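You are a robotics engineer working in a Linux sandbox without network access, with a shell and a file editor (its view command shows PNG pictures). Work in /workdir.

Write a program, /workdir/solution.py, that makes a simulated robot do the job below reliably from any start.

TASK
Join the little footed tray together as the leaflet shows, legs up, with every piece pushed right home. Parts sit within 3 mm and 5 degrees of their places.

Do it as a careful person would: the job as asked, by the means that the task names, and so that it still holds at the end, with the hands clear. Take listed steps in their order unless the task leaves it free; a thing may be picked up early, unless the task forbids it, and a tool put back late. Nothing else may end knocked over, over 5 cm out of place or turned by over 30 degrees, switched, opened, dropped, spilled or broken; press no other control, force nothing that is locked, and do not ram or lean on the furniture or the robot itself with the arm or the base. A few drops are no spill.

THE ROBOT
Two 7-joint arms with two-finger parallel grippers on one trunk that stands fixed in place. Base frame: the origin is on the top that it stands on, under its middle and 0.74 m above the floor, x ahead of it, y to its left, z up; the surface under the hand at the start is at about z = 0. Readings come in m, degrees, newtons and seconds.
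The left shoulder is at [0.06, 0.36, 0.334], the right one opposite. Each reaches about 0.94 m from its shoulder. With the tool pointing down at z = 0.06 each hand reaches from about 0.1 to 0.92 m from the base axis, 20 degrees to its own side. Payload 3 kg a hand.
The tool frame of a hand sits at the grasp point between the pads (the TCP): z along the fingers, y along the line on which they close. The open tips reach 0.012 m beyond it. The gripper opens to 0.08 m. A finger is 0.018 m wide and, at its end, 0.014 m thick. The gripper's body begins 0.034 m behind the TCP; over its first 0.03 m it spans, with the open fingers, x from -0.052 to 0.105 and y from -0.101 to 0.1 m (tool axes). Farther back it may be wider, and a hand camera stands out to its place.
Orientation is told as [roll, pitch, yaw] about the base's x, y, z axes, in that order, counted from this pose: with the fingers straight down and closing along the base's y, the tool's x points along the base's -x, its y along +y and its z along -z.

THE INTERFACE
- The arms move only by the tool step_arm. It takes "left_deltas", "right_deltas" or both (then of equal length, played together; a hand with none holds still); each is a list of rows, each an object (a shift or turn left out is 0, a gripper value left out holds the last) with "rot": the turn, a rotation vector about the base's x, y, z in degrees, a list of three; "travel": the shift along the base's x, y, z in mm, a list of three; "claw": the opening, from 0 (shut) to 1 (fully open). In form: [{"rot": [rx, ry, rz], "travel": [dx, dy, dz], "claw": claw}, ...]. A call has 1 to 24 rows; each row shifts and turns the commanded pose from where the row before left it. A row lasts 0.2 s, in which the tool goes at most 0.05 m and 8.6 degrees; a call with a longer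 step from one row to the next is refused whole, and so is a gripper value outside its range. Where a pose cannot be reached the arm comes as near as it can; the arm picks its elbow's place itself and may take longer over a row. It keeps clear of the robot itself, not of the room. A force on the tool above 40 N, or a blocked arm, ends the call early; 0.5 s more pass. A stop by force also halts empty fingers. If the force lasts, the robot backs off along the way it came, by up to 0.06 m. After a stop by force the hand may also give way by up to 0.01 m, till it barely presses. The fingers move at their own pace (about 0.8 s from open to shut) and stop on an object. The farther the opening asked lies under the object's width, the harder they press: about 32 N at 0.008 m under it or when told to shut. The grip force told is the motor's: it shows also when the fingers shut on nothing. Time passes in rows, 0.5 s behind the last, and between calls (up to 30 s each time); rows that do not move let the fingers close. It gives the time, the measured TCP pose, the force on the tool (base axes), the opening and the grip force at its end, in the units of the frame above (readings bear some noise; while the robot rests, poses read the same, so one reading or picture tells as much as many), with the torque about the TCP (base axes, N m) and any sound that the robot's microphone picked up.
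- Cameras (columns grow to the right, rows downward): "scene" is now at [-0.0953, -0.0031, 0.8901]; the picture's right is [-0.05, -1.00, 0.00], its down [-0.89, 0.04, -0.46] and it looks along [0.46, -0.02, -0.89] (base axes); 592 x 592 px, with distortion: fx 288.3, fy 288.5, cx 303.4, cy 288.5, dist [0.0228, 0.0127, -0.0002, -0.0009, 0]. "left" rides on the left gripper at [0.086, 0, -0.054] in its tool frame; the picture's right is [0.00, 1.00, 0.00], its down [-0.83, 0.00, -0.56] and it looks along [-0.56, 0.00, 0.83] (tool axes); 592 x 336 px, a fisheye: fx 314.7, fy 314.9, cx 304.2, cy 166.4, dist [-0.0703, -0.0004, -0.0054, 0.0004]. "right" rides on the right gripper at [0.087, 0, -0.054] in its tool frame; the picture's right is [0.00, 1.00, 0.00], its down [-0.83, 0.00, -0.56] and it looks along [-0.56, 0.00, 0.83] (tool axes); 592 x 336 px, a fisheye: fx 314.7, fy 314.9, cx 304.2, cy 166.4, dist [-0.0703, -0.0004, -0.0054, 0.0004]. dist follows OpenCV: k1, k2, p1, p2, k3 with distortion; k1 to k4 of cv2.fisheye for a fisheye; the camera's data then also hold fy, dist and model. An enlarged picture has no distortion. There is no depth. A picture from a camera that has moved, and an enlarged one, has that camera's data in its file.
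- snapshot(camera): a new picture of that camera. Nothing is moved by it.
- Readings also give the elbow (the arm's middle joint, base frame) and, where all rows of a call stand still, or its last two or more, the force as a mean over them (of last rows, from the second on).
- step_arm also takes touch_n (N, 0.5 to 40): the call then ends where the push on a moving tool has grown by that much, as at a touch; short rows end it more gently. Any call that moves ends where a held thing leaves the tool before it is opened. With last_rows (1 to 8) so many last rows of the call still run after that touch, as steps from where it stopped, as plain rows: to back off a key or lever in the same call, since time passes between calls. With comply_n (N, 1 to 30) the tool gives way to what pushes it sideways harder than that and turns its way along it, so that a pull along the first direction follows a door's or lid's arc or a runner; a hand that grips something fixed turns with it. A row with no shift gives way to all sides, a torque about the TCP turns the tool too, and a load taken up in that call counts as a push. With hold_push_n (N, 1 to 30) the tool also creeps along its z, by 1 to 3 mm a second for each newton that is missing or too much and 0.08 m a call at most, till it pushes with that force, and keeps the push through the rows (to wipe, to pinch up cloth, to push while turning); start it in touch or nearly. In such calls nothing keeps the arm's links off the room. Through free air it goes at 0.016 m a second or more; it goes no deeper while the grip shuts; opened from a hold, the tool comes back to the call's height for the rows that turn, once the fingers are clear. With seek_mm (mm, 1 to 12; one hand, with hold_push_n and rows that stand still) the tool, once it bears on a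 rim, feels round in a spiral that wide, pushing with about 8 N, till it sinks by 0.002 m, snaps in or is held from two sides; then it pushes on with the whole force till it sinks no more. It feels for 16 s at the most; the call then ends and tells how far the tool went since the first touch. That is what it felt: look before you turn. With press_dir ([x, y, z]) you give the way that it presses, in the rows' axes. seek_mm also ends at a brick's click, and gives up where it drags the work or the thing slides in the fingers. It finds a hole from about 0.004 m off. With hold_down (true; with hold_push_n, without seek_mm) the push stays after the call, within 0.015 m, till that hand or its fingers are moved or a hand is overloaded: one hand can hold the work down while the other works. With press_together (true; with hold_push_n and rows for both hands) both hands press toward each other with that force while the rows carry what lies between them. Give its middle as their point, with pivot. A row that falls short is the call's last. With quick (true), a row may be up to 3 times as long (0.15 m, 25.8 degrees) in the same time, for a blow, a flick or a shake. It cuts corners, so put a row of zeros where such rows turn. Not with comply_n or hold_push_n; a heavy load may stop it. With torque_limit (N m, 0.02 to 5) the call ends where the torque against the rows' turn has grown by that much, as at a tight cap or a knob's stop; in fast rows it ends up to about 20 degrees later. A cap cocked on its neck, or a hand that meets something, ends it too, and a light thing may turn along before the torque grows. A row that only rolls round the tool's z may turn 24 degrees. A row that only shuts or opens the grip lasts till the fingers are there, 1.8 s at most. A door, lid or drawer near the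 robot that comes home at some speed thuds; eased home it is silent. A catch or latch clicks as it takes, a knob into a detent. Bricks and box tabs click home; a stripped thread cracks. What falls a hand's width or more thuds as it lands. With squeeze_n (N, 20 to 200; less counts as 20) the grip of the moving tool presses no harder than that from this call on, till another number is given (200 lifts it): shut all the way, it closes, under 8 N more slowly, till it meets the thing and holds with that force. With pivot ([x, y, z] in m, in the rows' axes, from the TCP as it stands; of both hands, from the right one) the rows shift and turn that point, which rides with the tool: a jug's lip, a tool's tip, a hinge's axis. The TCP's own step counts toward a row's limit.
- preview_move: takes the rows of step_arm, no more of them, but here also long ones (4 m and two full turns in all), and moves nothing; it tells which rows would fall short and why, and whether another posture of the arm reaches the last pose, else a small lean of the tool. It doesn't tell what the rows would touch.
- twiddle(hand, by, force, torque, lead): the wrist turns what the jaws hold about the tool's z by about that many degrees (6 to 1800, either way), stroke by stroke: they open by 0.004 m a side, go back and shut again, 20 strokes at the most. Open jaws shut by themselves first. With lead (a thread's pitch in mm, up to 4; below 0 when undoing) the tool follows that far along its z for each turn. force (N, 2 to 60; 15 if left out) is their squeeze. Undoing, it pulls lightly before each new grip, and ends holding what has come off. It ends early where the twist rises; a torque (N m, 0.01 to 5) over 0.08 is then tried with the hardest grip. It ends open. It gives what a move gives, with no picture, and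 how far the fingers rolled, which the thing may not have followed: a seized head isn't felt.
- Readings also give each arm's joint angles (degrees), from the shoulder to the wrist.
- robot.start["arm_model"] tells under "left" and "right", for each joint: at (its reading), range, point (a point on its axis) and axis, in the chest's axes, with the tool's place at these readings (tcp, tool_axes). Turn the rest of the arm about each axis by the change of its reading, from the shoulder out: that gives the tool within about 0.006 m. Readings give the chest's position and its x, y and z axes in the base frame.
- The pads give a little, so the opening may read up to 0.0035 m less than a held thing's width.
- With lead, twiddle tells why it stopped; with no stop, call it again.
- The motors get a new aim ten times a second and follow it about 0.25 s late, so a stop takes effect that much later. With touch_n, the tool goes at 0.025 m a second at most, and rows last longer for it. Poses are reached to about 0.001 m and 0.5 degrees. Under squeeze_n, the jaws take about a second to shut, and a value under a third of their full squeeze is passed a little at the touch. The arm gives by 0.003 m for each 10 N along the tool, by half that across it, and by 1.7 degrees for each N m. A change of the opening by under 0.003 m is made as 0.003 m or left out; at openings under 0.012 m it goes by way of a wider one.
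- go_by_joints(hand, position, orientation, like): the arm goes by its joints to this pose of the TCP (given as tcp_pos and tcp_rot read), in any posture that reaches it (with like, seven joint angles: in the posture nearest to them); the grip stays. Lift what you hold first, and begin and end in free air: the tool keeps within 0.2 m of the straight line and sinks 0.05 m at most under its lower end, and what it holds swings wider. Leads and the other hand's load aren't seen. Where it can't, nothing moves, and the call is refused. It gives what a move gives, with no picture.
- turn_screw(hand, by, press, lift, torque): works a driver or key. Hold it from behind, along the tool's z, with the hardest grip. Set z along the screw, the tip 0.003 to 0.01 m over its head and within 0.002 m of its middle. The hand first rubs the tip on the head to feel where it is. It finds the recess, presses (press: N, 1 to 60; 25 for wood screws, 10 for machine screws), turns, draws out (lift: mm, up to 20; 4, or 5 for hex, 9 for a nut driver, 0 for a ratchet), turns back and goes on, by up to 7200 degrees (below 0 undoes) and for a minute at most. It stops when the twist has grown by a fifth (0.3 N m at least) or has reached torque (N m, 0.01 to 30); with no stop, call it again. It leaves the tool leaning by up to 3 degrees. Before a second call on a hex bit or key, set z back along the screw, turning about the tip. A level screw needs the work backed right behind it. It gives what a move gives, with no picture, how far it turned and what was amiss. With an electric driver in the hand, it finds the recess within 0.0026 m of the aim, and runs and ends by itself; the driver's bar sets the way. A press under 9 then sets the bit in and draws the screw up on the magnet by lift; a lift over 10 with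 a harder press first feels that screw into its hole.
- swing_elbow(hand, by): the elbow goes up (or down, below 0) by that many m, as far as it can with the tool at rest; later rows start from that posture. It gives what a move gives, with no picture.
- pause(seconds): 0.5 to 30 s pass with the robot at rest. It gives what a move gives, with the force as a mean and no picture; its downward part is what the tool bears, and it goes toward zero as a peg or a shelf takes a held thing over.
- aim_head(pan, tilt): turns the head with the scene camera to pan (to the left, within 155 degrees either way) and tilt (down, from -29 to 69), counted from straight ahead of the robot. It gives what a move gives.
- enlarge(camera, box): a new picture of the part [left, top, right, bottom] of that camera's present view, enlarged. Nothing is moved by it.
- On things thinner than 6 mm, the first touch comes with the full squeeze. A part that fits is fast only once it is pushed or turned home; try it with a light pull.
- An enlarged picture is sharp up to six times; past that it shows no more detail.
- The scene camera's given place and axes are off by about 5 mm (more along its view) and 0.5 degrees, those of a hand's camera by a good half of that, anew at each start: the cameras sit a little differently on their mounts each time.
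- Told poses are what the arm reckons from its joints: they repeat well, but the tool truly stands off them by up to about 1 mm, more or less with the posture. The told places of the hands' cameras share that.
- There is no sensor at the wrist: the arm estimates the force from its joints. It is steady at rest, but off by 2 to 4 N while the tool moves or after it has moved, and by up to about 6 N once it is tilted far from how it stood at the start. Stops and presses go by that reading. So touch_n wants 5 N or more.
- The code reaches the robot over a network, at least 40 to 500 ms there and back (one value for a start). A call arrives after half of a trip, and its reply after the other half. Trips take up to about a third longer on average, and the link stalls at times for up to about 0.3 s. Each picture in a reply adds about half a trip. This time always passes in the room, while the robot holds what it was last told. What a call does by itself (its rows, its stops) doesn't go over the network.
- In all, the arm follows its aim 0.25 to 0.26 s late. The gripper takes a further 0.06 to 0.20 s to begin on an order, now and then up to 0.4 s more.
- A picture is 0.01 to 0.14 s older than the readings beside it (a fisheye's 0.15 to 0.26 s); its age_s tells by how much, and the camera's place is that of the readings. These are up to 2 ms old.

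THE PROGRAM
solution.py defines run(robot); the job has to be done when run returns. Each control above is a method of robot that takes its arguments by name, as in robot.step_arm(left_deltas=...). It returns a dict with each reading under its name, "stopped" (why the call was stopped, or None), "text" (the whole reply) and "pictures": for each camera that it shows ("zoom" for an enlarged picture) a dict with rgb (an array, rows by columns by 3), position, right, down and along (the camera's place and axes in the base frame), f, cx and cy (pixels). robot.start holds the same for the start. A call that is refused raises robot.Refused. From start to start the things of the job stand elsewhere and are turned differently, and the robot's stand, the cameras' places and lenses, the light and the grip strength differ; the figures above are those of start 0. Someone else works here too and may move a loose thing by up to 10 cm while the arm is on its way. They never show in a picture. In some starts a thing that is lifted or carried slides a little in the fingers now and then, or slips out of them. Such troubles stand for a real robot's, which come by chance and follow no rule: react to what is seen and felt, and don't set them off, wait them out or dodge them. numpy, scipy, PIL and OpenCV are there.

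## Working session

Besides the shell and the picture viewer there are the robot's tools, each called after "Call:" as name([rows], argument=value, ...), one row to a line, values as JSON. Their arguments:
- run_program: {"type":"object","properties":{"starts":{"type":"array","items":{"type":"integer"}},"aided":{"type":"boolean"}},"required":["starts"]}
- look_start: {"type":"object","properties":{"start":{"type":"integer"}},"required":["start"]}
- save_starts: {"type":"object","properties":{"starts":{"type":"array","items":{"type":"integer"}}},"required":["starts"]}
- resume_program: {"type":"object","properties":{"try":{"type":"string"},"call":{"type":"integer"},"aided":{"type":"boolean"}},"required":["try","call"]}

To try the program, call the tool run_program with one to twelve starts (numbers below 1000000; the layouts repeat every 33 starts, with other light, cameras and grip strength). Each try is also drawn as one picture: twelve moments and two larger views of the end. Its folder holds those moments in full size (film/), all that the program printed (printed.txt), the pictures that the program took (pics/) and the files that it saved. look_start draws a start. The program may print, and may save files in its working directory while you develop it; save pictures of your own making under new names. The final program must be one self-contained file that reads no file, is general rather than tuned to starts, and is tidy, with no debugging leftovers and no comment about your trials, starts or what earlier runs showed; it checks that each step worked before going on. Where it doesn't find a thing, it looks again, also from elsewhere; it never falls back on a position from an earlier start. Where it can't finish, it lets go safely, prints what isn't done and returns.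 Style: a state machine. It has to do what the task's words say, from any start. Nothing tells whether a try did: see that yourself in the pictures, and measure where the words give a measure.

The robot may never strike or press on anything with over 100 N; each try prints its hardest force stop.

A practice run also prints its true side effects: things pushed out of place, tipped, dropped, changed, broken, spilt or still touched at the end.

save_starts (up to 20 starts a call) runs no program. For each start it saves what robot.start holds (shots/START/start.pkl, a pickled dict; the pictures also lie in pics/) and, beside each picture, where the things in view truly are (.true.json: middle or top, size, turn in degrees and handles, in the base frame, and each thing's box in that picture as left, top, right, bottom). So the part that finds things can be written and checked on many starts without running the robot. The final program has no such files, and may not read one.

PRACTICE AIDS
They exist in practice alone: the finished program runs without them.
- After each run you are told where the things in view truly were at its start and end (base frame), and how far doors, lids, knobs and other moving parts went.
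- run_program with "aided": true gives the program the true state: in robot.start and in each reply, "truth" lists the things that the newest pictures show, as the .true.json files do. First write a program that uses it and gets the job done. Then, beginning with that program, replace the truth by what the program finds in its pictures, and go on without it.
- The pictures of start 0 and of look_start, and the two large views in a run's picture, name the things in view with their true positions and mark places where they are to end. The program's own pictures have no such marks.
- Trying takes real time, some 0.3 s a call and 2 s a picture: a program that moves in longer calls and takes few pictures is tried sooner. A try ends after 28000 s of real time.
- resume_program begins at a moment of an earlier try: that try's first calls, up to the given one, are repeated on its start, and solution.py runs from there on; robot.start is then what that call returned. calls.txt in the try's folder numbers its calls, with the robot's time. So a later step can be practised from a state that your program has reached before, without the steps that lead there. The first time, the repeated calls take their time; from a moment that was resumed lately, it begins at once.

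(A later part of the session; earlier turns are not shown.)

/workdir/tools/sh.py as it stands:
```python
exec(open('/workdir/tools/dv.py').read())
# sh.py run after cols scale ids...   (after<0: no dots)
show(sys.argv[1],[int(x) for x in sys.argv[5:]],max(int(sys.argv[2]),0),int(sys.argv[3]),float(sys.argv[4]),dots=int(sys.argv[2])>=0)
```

Call:
run_program(starts=[24,13,16,17,18,19,22,25,26,27])

```text
start 24: the program ran to its end; ended at 779 s after 466 calls; force stops 0; side effects: none; picture: runs/024_start24/film.png
truly, at the start (base frame, m): footed tray panel middle [0.271, 0.226, 0.01], turned 87.0 degrees; square leg middle [0.268, 0.03, 0.07], turned 91.0 degrees; square leg middle [0.261, 0.45, 0.07], turned 82.0 degrees; square leg middle [0.273, -0.17, 0.07], turned 91.0 degrees; square leg middle [0.288, 0.648, 0.07], turned 82.0 degrees; long apron middle [0.324, -0.069, 0.028], turned 91.0 degrees; short apron middle [0.381, -0.068, 0.028], turned 91.0 degrees; long stretcher middle [0.214, -0.072, 0.022], turned 91.0 degrees; foot runner middle [0.156, -0.193, 0.017], turned -97.0 degrees; long apron middle [0.327, 0.542, 0.028], turned 82.0 degrees; short apron middle [0.384, 0.534, 0.028], turned 82.0 degrees; long stretcher middle [0.218, 0.557, 0.022], turned 82.0 degrees; foot runner middle [0.154, 0.582, 0.023], turned 94.0 degrees; second footed tray board middle [0.273, 0.549, 0.009], turned 82.0 degrees; first footed tray board middle [0.269, -0.07, 0.009], turned 91.0 degrees
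truly, at the end (base frame, m): footed tray panel middle [0.272, 0.227, 0.01], turned 87.0 degrees; square leg middle [0.197, 0.127, 0.072], turned 87.0 degrees; square leg middle [0.207, 0.333, 0.072], turned 87.0 degrees; square leg middle [0.337, 0.121, 0.072], turned 87.0 degrees; square leg middle [0.347, 0.326, 0.072], turned 87.0 degrees; long apron middle [0.202, 0.23, 0.032], turned 87.0 degrees; short apron middle [0.277, 0.33, 0.032], turned 177.0 degrees; long stretcher middle [0.342, 0.224, 0.081], turned 87.0 degrees; foot runner middle [0.267, 0.124, 0.127], turned 177.0 degrees; long apron middle [0.342, 0.223, 0.032], turned -93.0 degrees; short apron middle [0.267, 0.124, 0.032], turned -3.0 degrees; long stretcher middle [0.202, 0.23, 0.081], turned -93.0 degrees; foot runner middle [0.277, 0.33, 0.127], turned -3.0 degrees
The tray is joined.

start 13: the program ran to its end; ended at 806 s after 414 calls; force stops 0; side effects: none; picture: runs/024_start13/film.png
truly, at the start (base frame, m): footed tray panel middle [0.577, 0.052, 0.01], turned -87.0 degrees; square leg middle [0.584, -0.153, 0.07], turned 85.0 degrees; square leg middle [0.544, 0.255, 0.07], turned 85.0 degrees; square leg middle [0.567, -0.353, 0.07], turned 85.0 degrees; square leg middle [0.562, 0.454, 0.07], turned 85.0 degrees; long apron middle [0.628, -0.257, 0.028], turned 85.0 degrees; short apron middle [0.685, -0.262, 0.028], turned 85.0 degrees; long stretcher middle [0.519, -0.248, 0.022], turned 85.0 degrees; foot runner middle [0.416, -0.293, 0.013], turned -83.0 degrees; long apron middle [0.606, 0.349, 0.028], turned 85.0 degrees; short apron middle [0.663, 0.344, 0.028], turned 85.0 degrees; long stretcher middle [0.496, 0.359, 0.022], turned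 85.0 degrees; foot runner middle [0.436, 0.365, 0.023], turned 85.0 degrees; second footed tray board middle [0.551, 0.354, 0.009], turned 85.0 degrees; first footed tray board middle [0.573, -0.253, 0.009], turned 85.0 degrees; footed tray leaflet middle [0.243, 0.042, 0.133], turned 88.0 degrees
truly, at the end (base frame, m): footed tray panel middle [0.578, 0.052, 0.01], turned -87.0 degrees; square leg middle [0.653, -0.047, 0.072], turned 93.0 degrees; square leg middle [0.503, 0.152, 0.072], turned 93.0 degrees; square leg middle [0.513, -0.054, 0.072], turned 93.0 degrees; square leg middle [0.643, 0.158, 0.072], turned 93.0 degrees; long apron middle [0.508, 0.049, 0.032], turned 93.0 degrees; short apron middle [0.583, -0.051, 0.032], turned 3.0 degrees; long stretcher middle [0.509, 0.049, 0.081], turned 93.0 degrees; foot runner middle [0.584, -0.051, 0.127], turned 3.0 degrees; long apron middle [0.648, 0.055, 0.032], turned 93.0 degrees; short apron middle [0.573, 0.155, 0.032], turned 3.0 degrees; long stretcher middle [0.648, 0.055, 0.081], turned 93.0 degrees; foot runner middle [0.573, 0.155, 0.127], turned -177.0 degrees
The tray is joined.

start 16: the program ran to its end; ended at 624 s after 384 calls; force stops 0; side effects: none; picture: runs/024_start16/film.png
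truly, at the start (base frame, m): footed tray panel middle [0.556, 0.029, 0.01], turned 169.0 degrees; square leg middle [0.58, -0.193, 0.07], turned 92.0 degrees; square leg middle [0.552, 0.255, 0.07], turned 86.0 degrees; square leg middle [0.586, -0.393, 0.07], turned 92.0 degrees; square leg middle [0.565, 0.454, 0.07], turned 86.0 degrees; long apron middle [0.636, -0.291, 0.028], turned 92.0 degrees; short apron middle [0.693, -0.289, 0.028], turned 92.0 degrees; long stretcher middle [0.526, -0.295, 0.022], turned 92.0 degrees; foot runner middle [0.465, -0.297, 0.023], turned 92.0 degrees; long apron middle [0.611, 0.351, 0.028], turned 86.0 degrees; short apron middle [0.668, 0.347, 0.028], turned 86.0 degrees; long stretcher middle [0.502, 0.358, 0.022], turned 86.0 degrees; foot runner middle [0.414, 0.272, 0.015], turned 112.0 degrees; first footed tray board middle [0.581, -0.293, 0.009], turned 92.0 degrees; second footed tray board middle [0.556, 0.354, 0.009], turned 86.0 degrees
truly, at the end (base frame, m): footed tray panel middle [0.556, 0.029, 0.01], turned 169.0 degrees; square leg middle [0.442, -0.02, 0.072], turned 79.0 degrees; square leg middle [0.671, 0.079, 0.072], turned 79.0 degrees; square leg middle [0.644, -0.059, 0.072], turned 79.0 degrees; square leg middle [0.469, 0.117, 0.072], turned 79.0 degrees; long apron middle [0.543, -0.039, 0.032], turned -11.0 degrees; short apron middle [0.658, 0.01, 0.032], turned 79.0 degrees; long stretcher middle [0.543, -0.04, 0.081], turned -11.0 degrees; foot runner middle [0.658, 0.01, 0.127], turned 79.0 degrees; long apron middle [0.569, 0.098, 0.032], turned 169.0 degrees; short apron middle [0.455, 0.049, 0.032], turned 79.0 degrees; long stretcher middle [0.57, 0.098, 0.081], turned 169.0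 degrees; foot runner middle [0.455, 0.049, 0.127], turned 79.0 degrees
The tray is joined.

start 17: the program ran to its end; ended at 775 s after 421 calls; force stops 0; side effects: none; picture: runs/024_start17/film.png
truly, at the start (base frame, m): footed tray panel middle [0.538, 0.006, 0.01], turned 7.0 degrees; square leg middle [0.566, -0.194, 0.07], turned 95.0 degrees; square leg middle [0.581, 0.208, 0.07], turned 97.0 degrees; square leg middle [0.584, -0.393, 0.07], turned 95.0 degrees; square leg middle [0.556, 0.406, 0.07], turned 97.0 degrees; long apron middle [0.628, -0.288, 0.028], turned 95.0 degrees; short apron middle [0.685, -0.283, 0.028], turned 95.0 degrees; long stretcher middle [0.518, -0.299, 0.022], turned 95.0 degrees; foot runner middle [0.422, -0.387, 0.013], turned 120.0 degrees; long apron middle [0.621, 0.314, 0.028], turned 97.0 degrees; short apron middle [0.678, 0.321, 0.028], turned 97.0 degrees; long stretcher middle [0.512, 0.3, 0.022], turned 97.0 degrees; foot runner middle [0.414, 0.307, 0.018], turned 69.0 degrees; first footed tray board middle [0.573, -0.293, 0.009], turned 95.0 degrees; second footed tray board middle [0.567, 0.307, 0.009], turned 97.0 degrees; footed tray leaflet middle [0.201, -0.006, 0.133], turned 87.0 degrees
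truly, at the end (base frame, m): footed tray panel middle [0.538, 0.006, 0.01], turned 7.0 degrees; square leg middle [0.649, -0.05, 0.072], turned 97.0 degrees; square leg middle [0.427, 0.063, 0.072], turned 97.0 degrees; square leg middle [0.444, -0.076, 0.072], turned 97.0 degrees; square leg middle [0.631, 0.088, 0.072], turned 97.0 degrees; long apron middle [0.546, -0.063, 0.032], turned 7.0 degrees; short apron middle [0.435, -0.007, 0.032], turned 97.0 degrees; long stretcher middle [0.547, -0.063, 0.081], turned 7.0 degrees; foot runner middle [0.435, -0.006, 0.127], turned 97.0 degrees; long apron middle [0.529, 0.076, 0.032], turned -173.0 degrees; short apron middle [0.64, 0.019, 0.032], turned 97.0 degrees; long stretcher middle [0.529, 0.076, 0.081], turned -173.0 degrees; foot runner middle [0.64, 0.019, 0.127], turned -83.0 degrees
The tray is joined.

start 18: the program ran to its end; ended at 929 s after 610 calls; force stops 0; side effects: none; picture: runs/024_start18/film.png
truly, at the start (base frame, m): footed tray panel middle [0.542, -0.035, 0.01], turned -4.0 degrees; square leg middle [0.557, -0.249, 0.07], turned 88.0 degrees; square leg middle [0.567, 0.149, 0.07], turned 91.0 degrees; square leg middle [0.55, -0.449, 0.07], turned 88.0 degrees; square leg middle [0.565, 0.349, 0.07], turned 91.0 degrees; long apron middle [0.607, -0.351, 0.028], turned 88.0 degrees; short apron middle [0.664, -0.353, 0.028], turned 88.0 degrees; long stretcher middle [0.497, -0.347, 0.022], turned 88.0 degrees; foot runner middle [0.436, -0.345, 0.023], turned 88.0 degrees; long apron middle [0.619, 0.249, 0.028], turned 91.0 degrees; short apron middle [0.676, 0.25, 0.028], turned 91.0 degrees; long stretcher middle [0.509, 0.248, 0.022],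 turned 91.0 degrees; foot runner middle [0.431, 0.368, 0.015], turned 78.0 degrees; first footed tray board middle [0.552, -0.349, 0.009], turned 88.0 degrees; second footed tray board middle [0.564, 0.249, 0.009], turned 91.0 degrees
truly, at the end (base frame, m): footed tray panel middle [0.542, -0.035, 0.01], turned -4.0 degrees; square leg middle [0.382, 0.016, 0.011], turned 91.0 degrees; square leg middle [0.649, 0.028, 0.072], turned 86.0 degrees; square leg middle [0.637, -0.112, 0.073], turned 86.0 degrees; square leg middle [0.444, 0.041, 0.072], turned 86.0 degrees; long apron middle [0.547, 0.035, 0.032], turned -4.0 degrees; short apron middle [0.645, -0.042, 0.032], turned 86.0 degrees; long stretcher middle [0.534, -0.106, 0.07], turned -3.0 degrees; foot runner middle [0.545, 0.243, 0.015], turned 5.0 degrees; long apron middle [0.46, -0.1, 0.024], turned -1.0 degrees; short apron middle [0.439, -0.029, 0.032], turned 86.0 degrees; long stretcher middle [0.547, 0.034, 0.081], turned 176.0 degrees; foot runner middle [0.431, 0.369, 0.015], turned 79.0 degrees
Setback: the tray is not where it was.
Setback: the tray is not where it was.
Setback: the tray is not where it was.
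Setback: the tray is not where it was.
Setback: the tray is not where it was.
Not joined: 2 x foot runner
380 heard: thud

start 19: the program ran to its end; ended at 832 s after 451 calls; force stops 0; side effects: none; picture: runs/024_start19/film.png
truly, at the start (base frame, m): footed tray panel middle [0.548, 0.04, 0.01], turned 161.0 degrees; square leg middle [0.549, -0.193, 0.07], turned 98.0 degrees; square leg middle [0.543, 0.251, 0.07], turned 85.0 degrees; square leg middle [0.577, -0.391, 0.07], turned 98.0 degrees; square leg middle [0.562, 0.45, 0.07], turned 85.0 degrees; long apron middle [0.615, -0.284, 0.028], turned 98.0 degrees; short apron middle [0.672, -0.276, 0.028], turned 98.0 degrees; long stretcher middle [0.506, -0.3, 0.022], turned 98.0 degrees; foot runner middle [0.446, -0.308, 0.023], turned 98.0 degrees; long apron middle [0.605, 0.346, 0.028], turned 85.0 degrees; short apron middle [0.662, 0.341, 0.028], turned 85.0 degrees; long stretcher middle [0.496, 0.356, 0.022], turned 85.0 degrees; foot runner middle [0.404, 0.407, 0.013], turned -102.0 degrees; first footed tray board middle [0.561, -0.292, 0.009], turned 98.0 degrees; second footed tray board middle [0.551, 0.351, 0.009], turned 85.0 degrees; footed tray leaflet middle [0.242, 0.065, 0.133], turned 96.0 degrees
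truly, at the end (base frame, m): footed tray panel middle [0.548, 0.041, 0.01], turned 161.0 degrees; square leg middle [0.429, 0.007, 0.072], turned 72.0 degrees; square leg middle [0.669, 0.074, 0.072], turned 71.0 degrees; square leg middle [0.624, -0.058, 0.072], turned 71.0 degrees; square leg middle [0.474, 0.14, 0.072], turned -19.0 degrees; long apron middle [0.526, -0.026, 0.032], turned 161.0 degrees; short apron middle [0.646, 0.008, 0.032], turned 72.0 degrees; long stretcher middle [0.527, -0.025, 0.081], turned 161.0 degrees; foot runner middle [0.647, 0.008, 0.127], turned 71.0 degrees; long apron middle [0.571, 0.107, 0.032], turned 161.0 degrees; short apron middle [0.451, 0.073, 0.032], turned 71.0 degrees; long stretcher middle [0.572, 0.107, 0.081], turned -19.0 degrees; foot runner middle [0.451, 0.074, 0.127], turned -108.0 degrees
The tray is joined.

start 22: the program ran to its end; ended at 855 s after 485 calls; force stops 0; side effects: none; picture: runs/024_start22/film.png
truly, at the start (base frame, m): footed tray panel middle [0.521, 0.025, 0.01], turned -173.0 degrees; square leg middle [0.562, -0.152, 0.07], turned 92.0 degrees; square leg middle [0.58, 0.209, 0.07], turned 91.0 degrees; square leg middle [0.569, -0.352, 0.07], turned 92.0 degrees; square leg middle [0.575, 0.409, 0.07], turned 91.0 degrees; long apron middle [0.618, -0.25, 0.028], turned 92.0 degrees; short apron middle [0.675, -0.248, 0.028], turned 92.0 degrees; long stretcher middle [0.508, -0.254, 0.022], turned 92.0 degrees; foot runner middle [0.408, -0.323, 0.012], turned -82.0 degrees; long apron middle [0.63, 0.31, 0.028], turned 91.0 degrees; short apron middle [0.687, 0.312, 0.028], turned 91.0 degrees; long stretcher middle [0.52, 0.307, 0.022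], turned 91.0 degrees; foot runner middle [0.459, 0.33, 0.023], turned 88.0 degrees; second footed tray board middle [0.575, 0.309, 0.009], turned 91.0 degrees; first footed tray board middle [0.563, -0.252, 0.009], turned 92.0 degrees; footed tray leaflet middle [0.224, 0.001, 0.133], turned 97.0 degrees
truly, at the end (base frame, m): footed tray panel middle [0.522, 0.025, 0.01], turned -173.0 degrees; square leg middle [0.633, -0.033, 0.072], turned 97.0 degrees; square leg middle [0.412, 0.083, 0.072], turned 97.0 degrees; square leg middle [0.428, -0.056, 0.072], turned 97.0 degrees; square leg middle [0.617, 0.106, 0.072], turned 97.0 degrees; long apron middle [0.515, 0.095, 0.032], turned 7.0 degrees; short apron middle [0.42, 0.013, 0.032], turned 97.0 degrees; long stretcher middle [0.531, -0.045, 0.081], turned 6.0 degrees; foot runner middle [0.42, 0.013, 0.127], turned -83.0 degrees; long apron middle [0.531, -0.045, 0.032], turned -173.0 degrees; short apron middle [0.625, 0.037, 0.032], turned 97.0 degrees; long stretcher middle [0.515, 0.094, 0.081], turned -173.0 degrees; foot runner middle [0.625, 0.036, 0.127], turned 96.0 degrees
The tray is joined.

start 25: the program ran to its end; ended at 673 s after 433 calls; force stops 0; side effects: none; picture: runs/024_start25/film.png
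truly, at the start (base frame, m): footed tray panel middle [0.52, 0.04, 0.01], turned 90.0 degrees; square leg middle [0.562, -0.155, 0.07], turned 94.0 degrees; square leg middle [0.548, 0.246, 0.07], turned 86.0 degrees; square leg middle [0.575, -0.355, 0.07], turned 94.0 degrees; square leg middle [0.56, 0.446, 0.07], turned 86.0 degrees; long apron middle [0.622, -0.251, 0.028], turned 94.0 degrees; short apron middle [0.678, -0.247, 0.028], turned 94.0 degrees; long stretcher middle [0.512, -0.259, 0.022], turned 94.0 degrees; foot runner middle [0.465, -0.345, 0.02], turned 92.0 degrees; long apron middle [0.607, 0.342, 0.028], turned 86.0 degrees; short apron middle [0.664, 0.339, 0.028], turned 86.0 degrees; long stretcher middle [0.497, 0.349, 0.022], turned 86.0 degrees; foot runner middle [0.436, 0.353, 0.023], turned 86.0 degrees; first footed tray board middle [0.567, -0.255, 0.009], turned 94.0 degrees; second footed tray board middle [0.552, 0.346, 0.009], turned 86.0 degrees
truly, at the end (base frame, m): footed tray panel middle [0.521, 0.04, 0.01], turned 90.0 degrees; square leg middle [0.451, -0.063, 0.072], turned 90.0 degrees; square leg middle [0.451, 0.143, 0.072], turned 90.0 degrees; square leg middle [0.591, -0.063, 0.072], turned 90.0 degrees; square leg middle [0.591, 0.143, 0.072], turned 90.0 degrees; long apron middle [0.591, 0.039, 0.032], turned 90.0 degrees; short apron middle [0.521, 0.143, 0.032], turned 0.0 degrees; long stretcher middle [0.591, 0.039, 0.081], turned 90.0 degrees; foot runner middle [0.521, -0.063, 0.127], turned 0.0 degrees; long apron middle [0.451, 0.039, 0.032], turned 90.0 degrees; short apron middle [0.521, -0.064, 0.032], turned -180.0 degrees; long stretcher middle [0.451, 0.04, 0.081], turned 90.0 degrees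; foot runner middle [0.521, 0.142, 0.127], turned 180.0 degrees
Setback: the foot runner is not where it was.
The tray is joined.

start 26: the program ran to its end; ended at 800 s after 338 calls; force stops 1, the hardest at 50 N; side effects: none; picture: runs/024_start26/film.png
truly, at the start (base frame, m): footed tray panel middle [0.521, 0.027, 0.01], turned 8.0 degrees; square leg middle [0.567, -0.148, 0.07], turned 89.0 degrees; square leg middle [0.564, 0.245, 0.07], turned 93.0 degrees; square leg middle [0.563, -0.348, 0.07], turned 89.0 degrees; square leg middle [0.553, 0.445, 0.07], turned 93.0 degrees; long apron middle [0.618, -0.25, 0.028], turned 89.0 degrees; short apron middle [0.675, -0.251, 0.028], turned 89.0 degrees; long stretcher middle [0.508, -0.247, 0.022], turned 89.0 degrees; foot runner middle [0.425, -0.367, 0.016], turned -116.0 degrees; long apron middle [0.611, 0.348, 0.028], turned 93.0 degrees; short apron middle [0.668, 0.351, 0.028], turned 93.0 degrees; long stretcher middle [0.501, 0.342, 0.022], turned 93.0 degrees; foot runner middle [0.431, 0.383, 0.023], turned -74.0 degrees; first footed tray board middle [0.563, -0.248, 0.009], turned 89.0 degrees; second footed tray board middle [0.556, 0.345, 0.009], turned 93.0 degrees; footed tray leaflet middle [0.209, 0.073, 0.133], turned 92.0 degrees
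truly, at the end (base frame, m): footed tray panel middle [0.521, 0.027, 0.01], turned 8.0 degrees; square leg middle [0.239, 0.059, 0.042], turned 173.0 degrees; square leg middle [0.564, 0.245, 0.07], turned 93.0 degrees; square leg middle [0.227, -0.176, 0.011], turned 159.0 degrees; square leg middle [0.553, 0.445, 0.07], turned 93.0 degrees; long apron middle [0.531, -0.042, 0.032], turned -172.0 degrees; short apron middle [0.593, -0.237, 0.004], turned 95.0 degrees; long stretcher middle [0.293, -0.009, 0.047], turned 83.0 degrees; foot runner middle [0.401, -0.354, 0.007], turned -99.0 degrees; long apron middle [0.511, 0.096, 0.032], turned -171.0 degrees; short apron middle [0.623, 0.041, 0.032], turned 98.0 degrees; long stretcher middle [0.501, 0.342, 0.022], turned 93.0 degrees; foot runner middle [0.431, 0.383, 0.023], turned -74.0 degrees
Setback: the right arm was stopped: stopped in row 6 (right hand): the held thing left the
Setback: the fingers missed the long apron.
Setback: the fingers missed the long apron.
Setback: the tray is not where it was.
Setback: the right arm was stopped: stopped in row 4 (right hand): the held thing left the
Traceback (most recent call last):
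  File "solution.py", line 1996, in run
    A.run()
    ~~~~~^^
  File "solution.py", line 1466, in run
    state = state()
  File "solution.py", line 1982, in g
    return f(*a)
  File "solution.py", line 1651, in search
    self.review(self.look_around(centre), centre)
    ~~~~~~~~~~~^^^^^^^^^^^^^^^^^^^^^^^^^^^^^^^^^^
  File "solution.py", line 1589, in review
    qualities = [hunt(views, rivals[0], bench.things(), centre, 260)]
                 ~~~~^^^^^^^^^^^^^^^^^^^^^^^^^^^^^^^^^^^^^^^^^^^^^^^
  File "solution.py", line 1968, in hunt
    DEV['hunting'] = 1; t0 = time.time(); q = hu(views, thing, *a, **k); DEV['hunting'] = 0
                                              ~~^^^^^^^^^^^^^^^^^^^^^^^
  File "solution.py", line 803, in hunt
    for where in guesses(views, thing, known, centre, radius):
                 ~~~~~~~^^^^^^^^^^^^^^^^^^^^^^^^^^^^^^^^^^^^^
  File "solution.py", line 776, in guesses
    seeds = rng.permutation(np.concatenate(seeds))[:15000]
                            ~~~~~~~~~~~~~~^^^^^^^
ValueError: need at least one array to concatenate

616 heard: thud

start 27: the program ran to its end; ended at 823 s after 397 calls; force stops 0; side effects: none; picture: runs/024_start27/film.png
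truly, at the start (base frame, m): footed tray panel middle [0.492, 0.026, 0.01], turned 173.0 degrees; square leg middle [0.503, -0.176, 0.07], turned 92.0 degrees; square leg middle [0.503, 0.25, 0.07], turned 87.0 degrees; square leg middle [0.511, -0.376, 0.07], turned 92.0 degrees; square leg middle [0.515, 0.449, 0.07], turned 87.0 degrees; long apron middle [0.56, -0.274, 0.028], turned 92.0 degrees; short apron middle [0.617, -0.271, 0.028], turned 92.0 degrees; long stretcher middle [0.45, -0.278, 0.022], turned 92.0 degrees; foot runner middle [0.389, -0.281, 0.023], turned 92.0 degrees; long apron middle [0.562, 0.346, 0.028], turned 87.0 degrees; short apron middle [0.619, 0.343, 0.028], turned 87.0 degrees; long stretcher middle [0.452, 0.353, 0.022], turned 87.0 degrees; foot runner middle [0.391, 0.357, 0.023], turned 87.0 degrees; first footed tray board middle [0.505, -0.276, 0.009], turned 92.0 degrees; second footed tray board middle [0.507, 0.35, 0.009], turned 87.0 degrees
truly, at the end (base frame, m): footed tray panel middle [0.492, 0.026, 0.01], turned 173.0 degrees; square leg middle [0.382, -0.031, 0.072], turned 83.0 degrees; square leg middle [0.603, 0.083, 0.072], turned 83.0 degrees; square leg middle [0.586, -0.056, 0.072], turned 83.0 degrees; square leg middle [0.399, 0.108, 0.072], turned 83.0 degrees; long apron middle [0.484, -0.044, 0.032], turned -7.0 degrees; short apron middle [0.594, 0.014, 0.032], turned 83.0 degrees; long stretcher middle [0.484, -0.044, 0.081], turned 173.0 degrees; foot runner middle [0.595, 0.013, 0.127], turned 83.0 degrees; long apron middle [0.501, 0.095, 0.032], turned 173.0 degrees; short apron middle [0.39, 0.038, 0.032], turned 83.0 degrees; long stretcher middle [0.501, 0.095, 0.081], turned 173.0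 degrees; foot runner middle [0.39, 0.038, 0.127], turned 83.0 degrees
The tray is joined.
```

```bash
cd /workdir && grep -n -E "^\[approach|Setback|hunt|Joined|heard|misfit.*(xy [2-9]|xy 1[0-9])" runs/024_start18/log.txt | cut -c1-200 | head -90
```

```text
3:   hunt leaflet q 0.54 [235.   50.8 131.9] [ -0.2  -0.  106. ] 1.1s
5:   hunt panel q 0.85 [545.2 -37.6  12.4] [-0.  -0.6 -3.5] 1.5s
7:   hunt board q 0.79 [565.8 247.2  68.6] [-0.4 -0.1 90.7] 1.9s
9:   hunt board q 0.77 [ 553.7 -352.7   69.7] [-0.3  0.1 88. ] 1.8s
35:   hunt foot runner q 0.86 [431.  368.5  15.2] [ 1.5  0.  78.4] 2.6s
56:   hunt foot runner q 0.84 [ 435.9 -344.8   23.2] [180.   -0.  -92.1] 3.6s
66:[approach] t=81 cpu=17 left long apron cost 0.00 open 28 place 1
105:Joined a long apron.
108:[approach] t=133 cpu=18 right long apron cost 0.15 open 28 place 1
147:Joined a long apron.
149:[approach] t=175 cpu=19 right short apron cost 0.00 open 28 place 1
188:Joined a short apron.
190:[approach] t=221 cpu=20 left short apron cost 0.00 open 28 place 0
229:Joined a short apron.
231:[approach] t=262 cpu=21 left leg cost 0.00 open 36 place 3
292:Joined a leg.
294:[approach] t=312 cpu=23 right leg cost 0.00 open 36 place 0
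333:Joined a leg.
335:[approach] t=351 cpu=24 left leg cost 0.00 open 36 place 1
365:    l [443.7  41.4 106.3] [  0.2   0.1 -93.5] F[1.  2.5 9. ] gap 15.9 j[ 9 18 29] heard: thud
371:   hunt  q 0.48 [542.3 -34.9  66.1] [ 0.1 -0.  -3.7] 1.6s
376:Joined a leg.
378:[approach] t=394 cpu=26 right leg cost 0.00 open 36 place 2
392:   hunt  q 0.00 [542.  -35.3  65.9] [ 0.  -0.  -3.7] 1.4s
418:Joined a leg.
421:[approach] t=439 cpu=29 left stretcher cost 0.00 open 46 place 1
435:   hunt  q 0.50 [542.5 -35.2  65.6] [  0.1   0.  176.6] 1.4s
461:Joined a stretcher.
464:[approach] t=488 cpu=31 right stretcher cost 0.00 open 46 place 0
499:   hunt  q 0.60 [539.  -35.   67.1] [  0.3   0.5 176.1] 1.7s
504:Joined a stretcher.
506:[approach] t=526 cpu=34 right foot runner cost 0.00 open 41 place 1
686:   hunt  q 0.00 [541.6 -34.8  65.6] [ 0.   0.  -3.6] 1.7s
763:   hunt  q 0.00 [542.1 -35.   65.6] [-0.  -0.  -3.7] 1.3s
772:   hunt  q 0.00 [542.  -35.2  65.8] [ 0.  -0.  -3.8] 1.1s
827:   misfit leg xy 4.3 z -0.7..-0.7
830:   misfit leg xy 4.9 z -0.6..-0.6
833:   misfit stretcher xy 5.3 z -0.6..0.0
836:   misfit long apron xy 4.4 z -1.1..-0.8
842:[approach] t=741 cpu=46 right stretcher cost 0.15 open 46 place 1
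850:   misfit stretcher xy 4.8 z -0.6..-0.2
861:Joined a stretcher.
863:[approach] t=773 cpu=47 left foot runner cost 0.00 open 41 place 0
877:   hunt  q 0.19 [551.2 -61.7  65.7] [-0.2 -0.2 86.3] 1.4s
878:Setback: the tray is not where it was.
890:   hunt  q 0.19 [552.2 -58.7  66.2] [-0.   0.1 86.5] 1.5s
891:Setback: the tray is not where it was.
903:   hunt  q 0.20 [553.3 -62.6  65.1] [-0.  -0.  86.1] 1.5s
904:Setback: the tray is not where it was.
916:   hunt  q 0.22 [557.7 -51.3  64.7] [-0.1 -0.1 83. ] 1.4s
917:Setback: the tray is not where it was.
929:   hunt  q 0.19 [552.5 -62.4  64.6] [-0.1  0.  86.3] 1.5s
930:Setback: the tray is not where it was.
942:   hunt  q 0.20 [552.2 -62.5  65. ] [-0.2 -0.2 86.3] 1.4s
943:Setback: the tray is not where it was.
955:   hunt  q 0.19 [552.6 -59.1  63.9] [ 0.  -0.  86.1] 1.4s
956:Setback: the tray is not where it was.
968:   hunt  q 0.20 [552.3 -62.5  64.7] [-0.1  0.  86.2] 1.5s
969:Setback: the tray is not where it was.
981:   hunt  q 0.20 [552.7 -62.5  65. ] [-0.1 -0.1 86.2] 1.4s
982:Setback: the tray is not where it was.
```

View /workdir/runs/024_start18/film.png

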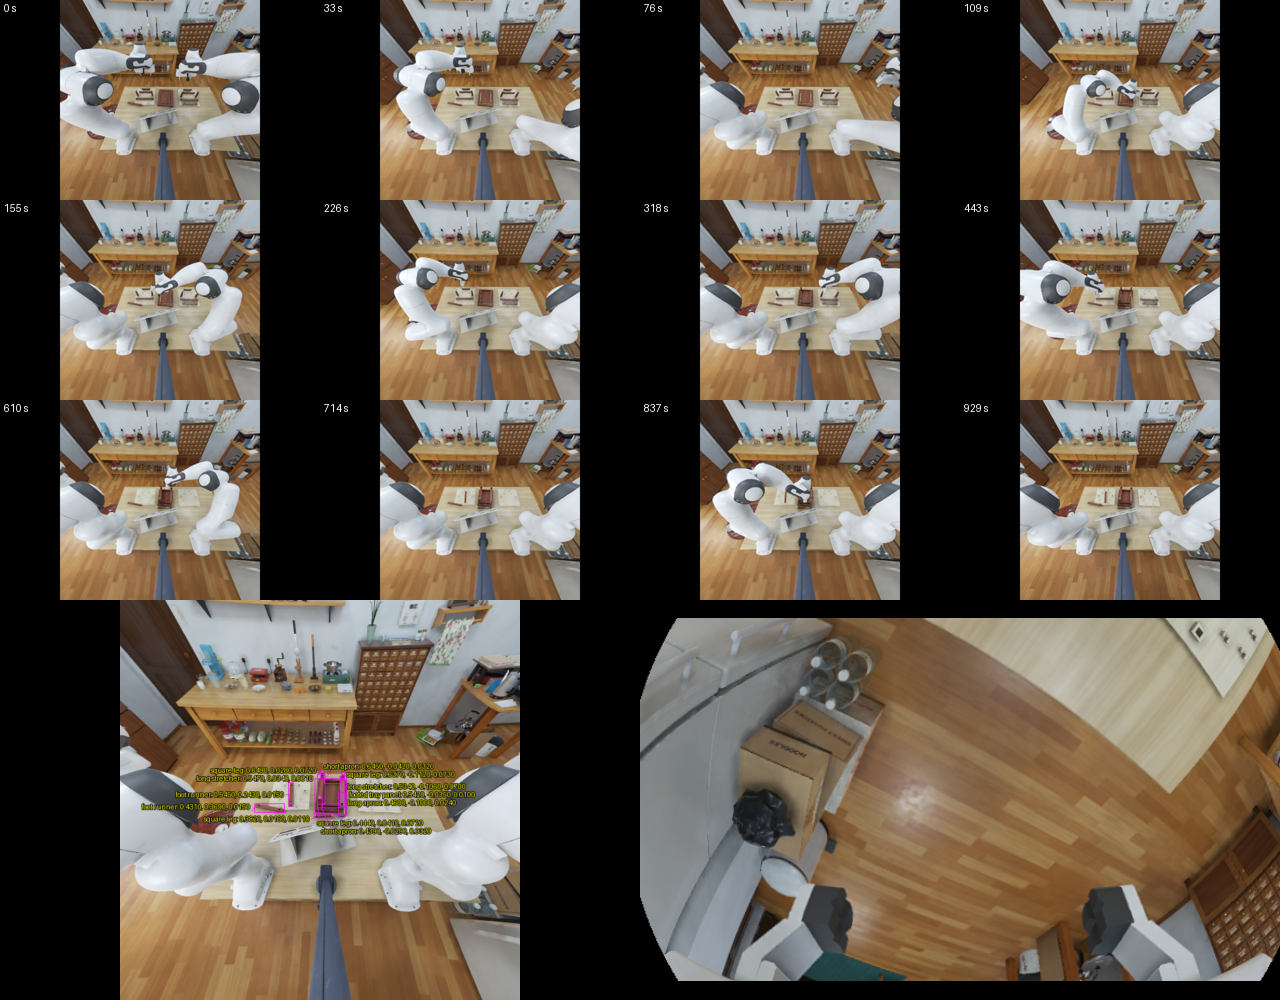

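```bash
cd /workdir && sed -n 106,147p runs/024_start18/log.txt | cut -c1-200;  sed -n 294,420p runs/024_start18/log.txt | cut -c1-200
```

```text
[choose] t=122 cpu=18 
    straighten left [-58.1, -23.3, 0.1, 129.7, 0.1, 73.5, -0.3] None
[approach] t=133 cpu=18 right long apron cost 0.15 open 28 place 1
   pic 17 right
   track long apron 1 q 0.71 [-0.1  0.   0.3  0.   0.  -0. ] sd 0.8
   track long apron 1 q 0.71 [-0.1  0.   0.3  0.1  0.  -0. ] sd 5.0
[grasp] t=139 cpu=19 
    r [ 605.2 -387.1  155.7] [ 0.   0.1 87.9] F[-0.7 -1.2  0.8] gap 27.8 j[-25  16  22] 
    r [ 605.2 -387.3   32.3] [ 0.   0.1 87.9] F[-1.2  0.4  1.1] gap 27.8 j[-20  32  15] 
    r [ 604.9 -387.3   32.2] [ 0.   0.1 87.9] F[-1.7  0.8  1. ] gap 8.1 j[-20  32  15] 
    r [ 605.5 -387.3   52.5] [ 0.   0.1 87.9] F[-0.4  0.8  1. ] gap 8.1 j[-21  30  16] 
[carry] t=149 cpu=19 
[line_up] t=156 cpu=19 
   pic 18 right
   track panel 2 q 0.82 [-0.4 -0.4  0.6 -0.  -0.  -0. ] sd 0.8
   track panel 2 q 0.82 [-0.4 -0.4  0.6 -0.  -0.  -0. ] sd 5.0
   pic 19 scene
   track long apron 1 q 0.79 [-0.2  0.1 -0.2 -0.   0.   0. ] sd 0.5
   track long apron 1 q 0.80 [-0.7 -0.   0.9 -0.2  0.5  0.1] sd 5.0
[insert] t=157 cpu=19 
    r [509.2  37.2 155.4] [-0.1  0.3 -3.6] F[-0.2 -0.5  0.6] gap 8.1 j[20 24 22] 
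      off [-0.36, 0.18, 119.05, -0.06, 0.23, -0.21] view -4
    r [508.9  36.3  55.8] [-0.2  0.3 -3.6] F[-0.6  0.3  1.8] gap 8.1 j[22 36 18] 
      off [-0.66, -0.76, 19.45, -0.16, 0.24, -0.21] view -4
    r [509.2  36.6  47. ] [-0.1  0.3 -3.6] F[-0.3 -0.2 -0.3] gap 8.1 j[23 37 18] 
      off [-0.36, -0.42, 10.65, -0.06, 0.23, -0.21] view -4
    r [509.2  36.5  47. ] [-0.1  0.3 -3.6] F[-0.3 -0.2 -0.6] gap 8.1 j[23 37 18] 
      off [-0.36, -0.52, 10.65, -0.06, 0.23, -0.21] view -4
    r [509.7  37.5  36.1] [-0.1 -0.  -3.6] F[-2.3 -1.3  4.1] gap 8.1 j[24 38 17] 
      off [0.26, 0.47, -0.06, -0.08, -0.07, -0.21] view -4
   height left -0.1
[press] t=167 cpu=19 
[release] t=168 cpu=19 
    r [509.6  37.4  69.6] [-0.1  0.1 -3.6] F[-1.4  0.4  1.5] gap 22.0 j[22 34 19] 
   pic 20 right
   track panel 3 q 0.74 [-0.   0.4  0.7 -0.   0.  -0.2] sd 0.8
   track panel 3 q 0.74 [-0.   0.4  0.7 -0.   0.  -0.2] sd 5.0
   pic 21 scene
   track long apron 1 q 0.74 [ 0.   0.   0.1 -0.   0.   0. ] sd 0.8
   track long apron 1 q 0.74 [-0.  -0.1  0.2 -0.5  0.   0. ] sd 3.0
   misfit long apron xy 0.1 z 0.1..0.2
Joined a long apron.
[approach] t=312 cpu=23 right leg cost 0.00 open 36 place 0
   pic 39 right
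   track leg 1 q 0.85 [ 0.1  0.2  0.2  0.  -0.1  0. ] sd 0.8
   track leg 1 q 0.84 [ 0.1  0.1  0.2  0.  -0.1  0.1] sd 5.0
[grasp] t=318 cpu=23 
    r [ 557.4 -249.4  175.3] [-0.1 -0.2 87.9] F[-1.5  0.1 -0.2] gap 36.0 j[-10   8  22] 
    r [ 557.2 -249.6  104.7] [ 0.  -0.2 87.9] F[-0.3 -0.3  2.3] gap 36.0 j[-11  18  22] 
    r [ 557.2 -249.6  104.8] [ 0.  -0.2 87.9] F[-0.2 -0.4  2.3] gap 15.9 j[-11  18  22] 
    r [ 556.9 -249.7  125. ] [ 0.  -0.2 87.9] F[-0.2 -1.1 -0.6] gap 15.9 j[-12  15  23] 
[carry] t=326 cpu=23 
[line_up] t=329 cpu=23 
   pic 40 right
   track panel 6 q 0.72 [-0.5 -0.  -0.   0.  -0.   0. ] sd 0.8
   track panel 6 q 0.72 [-0.5 -0.  -0.   0.  -0.   0. ] sd 5.0
   pic 41 scene
   track leg 1 q 0.79 [ 0.4 -0.   0.1  0.  -0.  -0. ] sd 0.5
   track leg 1 q 0.80 [ 0.8 -0.  -0.2  0.1 -0.3 -0. ] sd 5.0
[insert] t=330 cpu=23 
    r [ 431.6 -101.2  155.2] [-0.1 -0.6 86.7] F[-1.5  1.2  0.5] gap 15.9 j[-1  2 36] 
      off [-2.91, -1.79, 48.47, 0.35, -0.16, 0.13] view 87
    r [ 431.7 -101.3  126.4] [-0.2 -0.6 86.8] F[-0.2  0.3  0.1] gap 15.9 j[ 0  8 34] 
      off [-2.64, -1.9, 19.67, 0.34, -0.26, 0.23] view 87
    r [434.3 -99.6 117.8] [-0.1 -0.6 86.7] F[-1.6  0.6  1.2] gap 15.9 j[ 0 10 32] 
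      off [-0.21, -0.19, 11.07, 0.35, -0.16, 0.13] view 87
    r [434.2 -98.9 117.7] [-0.1 -0.6 86.7] F[-2.  -0.6  0.3] gap 15.9 j[ 1 10 32] 
      off [-0.31, 0.51, 10.97, 0.35, -0.16, 0.13] view 87
    r [434.6 -99.  106.9] [-0.1 -0.4 86.2] F[-2.2 -0.1  1.2] gap 15.9 j[ 2 12 31] stopped in row 7 (right hand): the force on the tool changed by as much as was asked; the commanded pose now lies on t
      off [0.08, 0.08, 0.17, 0.15, -0.15, -0.37] view 86
   height left 0.2
[press] t=338 cpu=23 
[release] t=340 cpu=23 
    r [434.4 -99.4 141.6] [-0.1 -0.4 86.2] F[-3.6  0.3 -1.2] gap 29.9 j[ 0  6 34] 
   pic 42 right
   track panel 7 q 0.79 [ 0.4 -0.5  0.5 -0.   0.  -0.1] sd 0.8
   track panel 7 q 0.79 [ 0.4 -0.5  0.6 -0.1  0.  -0.1] sd 5.0
   pic 43 scene
   track leg 1 q 0.78 [ 0.1 -0.  -0.1 -0.  -0.   0. ] sd 0.8
   track leg 1 q 0.79 [ 0.2 -0.  -0.1 -0.2 -0.2  0.1] sd 3.0
   misfit leg xy 0.1 z 0.1..0.1
Joined a leg.
[choose] t=346 cpu=24 
[approach] t=351 cpu=24 left leg cost 0.00 open 36 place 1
   pic 44 left
   track leg 1 q 0.80 [ 0.3 -0.1  0.2 -0.  -0.  -0. ] sd 0.8
   track leg 1 q 0.80 [ 0.3 -0.1  0.2 -0.  -0.  -0.3] sd 5.0
[grasp] t=358 cpu=24 
    l [565.4 348.7 175.5] [  0.    0.2 -89.2] F[-0.6  0.1 -0.8] gap 36.0 j[-14   7  15] 
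    l [565.5 348.6 104.4] [  0.    0.2 -89.2] F[0.1 0.2 1. ] gap 36.0 j[-12  17  13] 
    l [565.5 348.6 104.4] [  0.    0.2 -89.2] F[0.  0.4 1.3] gap 15.9 j[-12  17  13] 
    l [565.3 349.2 125. ] [  0.    0.2 -89.2] F[ 0.   0.3 -0.9] gap 15.9 j[-13  14  14] 
[carry] t=366 cpu=24 
[line_up] t=370 cpu=24 
   pic 45 left
   track panel 7 q 0.71 [-0.1  0.2  0.4 -0.1 -0.   0. ] sd 0.8
   track panel 7 q 0.71 [-0.1  0.1  0.4 -0.1 -0.1  0. ] sd 5.0
   pic 46 scene
   track leg 1 q 0.77 [ 0.1  0.2 -0.  -0.1 -0.   0. ] sd 0.5
   track leg 1 q 0.77 [ 0.2  0.2 -0.1 -0.1 -0.1 -0. ] sd 5.0
[insert] t=371 cpu=24 
    l [440.6  44.4 154.7] [  0.2   0.  -93.5] F[-0.3  0.2 -1.1] gap 15.9 j[ 9  9 30] 
      off [-2.34, 3.14, 48.13, -0.12, -0.2, -0.04] view -93
    l [440.2  44.5 126. ] [  0.2   0.  -93.6] F[0.4 0.9 0.3] gap 15.9 j[ 7 14 31] 
      off [-2.74, 3.24, 19.43, -0.12, -0.2, -0.14] view -93
    l [443.1  41.6 117.3] [  0.2   0.  -93.5] F[ 1.3 -0.8  0.4] gap 15.9 j[ 8 16 30] 
      off [0.16, 0.34, 10.73, -0.12, -0.2, -0.04] view -93
    l [443.1  41.6 117.3] [  0.2   0.  -93.5] F[ 1.  -1.   0.4] gap 15.9 j[ 8 16 30] 
      off [0.16, 0.34, 10.73, -0.12, -0.2, -0.04] view -93
    l [443.6  41.6 106.3] [  0.2   0.  -93.5] F[-0.4  1.5  5.7] gap 15.9 j[ 9 17 29] stopped in row 7 (left hand): the force on the tool changed by as much as was asked; the commanded pose now lies on
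      off [0.66, 0.34, -0.27, -0.12, -0.2, -0.04] view -93
   height left -0.3
[press] t=379 cpu=24 
    l [443.7  41.4 106.3] [  0.2   0.1 -93.5] F[1.  2.5 9. ] gap 15.9 j[ 9 18 29] heard: thud
[release] t=380 cpu=24 
    l [443.5  41.7 141.4] [  0.2   0.  -93.5] F[ 1.9  0.3 -0.9] gap 29.9 j[ 6 12 32] 
   pic 47 left
   track panel 8 q 0.48 [ 0.2  0.2  0.2  0.  -0.  -0.2] sd 0.8
   track panel 8 q 0.48 [ 0.2  0.3  0.3  0.  -0.  -0.2] sd 5.0
   hunt  q 0.48 [542.3 -34.9  66.1] [ 0.1 -0.  -3.7] 1.6s
   pic 48 scene
   track leg 1 q 0.72 [-0.3 -0.1  0.3  0.   0.   0. ] sd 0.8
   track leg 1 q 0.72 [-0.3 -0.2  0.4  0.6  0.1  0.2] sd 3.0
   misfit leg xy 0.4 z -0.3..-0.3
Joined a leg.
[choose] t=387 cpu=26 
[approach] t=394 cpu=26 right leg cost 0.00 open 36 place 2
   pic 49 right
   track leg 1 q 0.85 [ 0.1  0.2  0.1  0.  -0.   0. ] sd 0.8
   track leg 1 q 0.85 [ 0.1  0.3  0.1  0.  -0.   0.2] sd 5.0
[grasp] t=400 cpu=26 
    r [ 549.8 -449.2  175.4] [-0.2  0.1 87.9] F[-1.3  1.   0.5] gap 35.7 j[-19   6   9] 
    r [ 549.3 -449.3  105.6] [-0.2  0.1 87.9] F[-1.  -1.3  0.2] gap 35.7 j[-18  15   8] 
    r [ 549.3 -449.3  105.6] [-0.2  0.1 87.9] F[-0.7 -1.2  0.4] gap 15.9 j[-18  15   8] 
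    r [ 549.  -449.4  124.9] [-0.2  0.  87.9] F[-0.3 -1.7  0.5] gap 15.9 j[-19  12   8] 
[carry] t=408 cpu=26 
[line_up] t=413 cpu=26 
   pic 50 right
   track panel 8 q 0.43 [-0.3 -0.3  0.1  0.  -0.   0. ] sd 0.8
   track panel 8 q 0.43 [-0.3 -0.4  0.1  0.  -0.   0.1] sd 5.0
   hunt  q 0.00 [542.  -35.3  65.9] [ 0.  -0.  -3.7] 1.4s
   pic 51 scene
   track leg 1 q 0.79 [ 0.3  0.  -0.3 -0.1 -0.1  0. ] sd 0.5
   track leg 1 q 0.80 [ 1.  -0.  -0.7 -0.1 -0.5  0.2] sd 5.0
[insert] t=414 cpu=28 
    r [ 643.2 -115.2  155.3] [-0.1  0.1 86.3] F[-0.6 -0.1  0.5] gap 15.9 j[ 5 28 19] 
      off [2.97, -3.2, 47.68, 0.01, -0.03, -0.05] view 86
    r [ 643.3 -114.8  127.5] [-0.1  0.1 86.3] F[-1.1 -0.7  0.1] gap 15.9 j[ 6 31 18] 
      off [3.07, -2.8, 19.88, 0.01, -0.03, -0.05] view 86
    r [ 640.5 -112.4  118.5] [-0.1  0.1 86.3] F[-1.6 -0.9 -0.2] gap 15.9 j[ 6 32 18] 
      off [0.27, -0.4, 10.88, 0.01, -0.03, -0.05] view 86
    r [ 640.5 -112.4  118.6] [-0.1  0.1 86.3] F[-1.4 -0.9 -0.2] gap 15.9 j[ 6 32 18] 
      off [0.27, -0.4, 10.98, 0.01, -0.03, -0.05] view 86
    r [ 640.4 -111.7  107.8] [-0.1  0.1 86.3] F[-2.1 -2.1  5.2] gap 15.9 j[ 6 33 18] 
      off [0.17, 0.3, 0.18, 0.01, -0.03, -0.05] view 86
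   height left 0.2
[press] t=423 cpu=28 
[release] t=424 cpu=28 
    r [ 640.5 -111.3  142.7] [ 0.   0.1 86.3] F[-2.4 -1.7 -0.3] gap 29.9 j[ 6 30 19] 
   pic 52 right
   track panel 9 q 0.74 [ 0.  -0.1  0.3 -0.  -0.   0.2] sd 0.8
   track panel 9 q 0.74 [ 0.  -0.1  0.4 -0.  -0.   0.2] sd 5.0
   pic 53 scene
   track leg 1 q 0.78 [-0.2 -0.  -0.2  0.  -0.   0. ] sd 0.8
   track leg 1 q 0.78 [-0.2 -0.  -0.2 -0.2 -0.   0. ] sd 3.0
   misfit leg xy 0.2 z -0.2..-0.2
Joined a leg.
[choose] t=430 cpu=29 
    straighten right [-58.3, -23.4, 0.3, 129.9, 0.1, 73.5, -0.3] None
```

```bash
cd /workdir && python tools/sh.py 024_start18 -1 3 0.8 43 45 46 47 48 50
```

```text
(no output)
```

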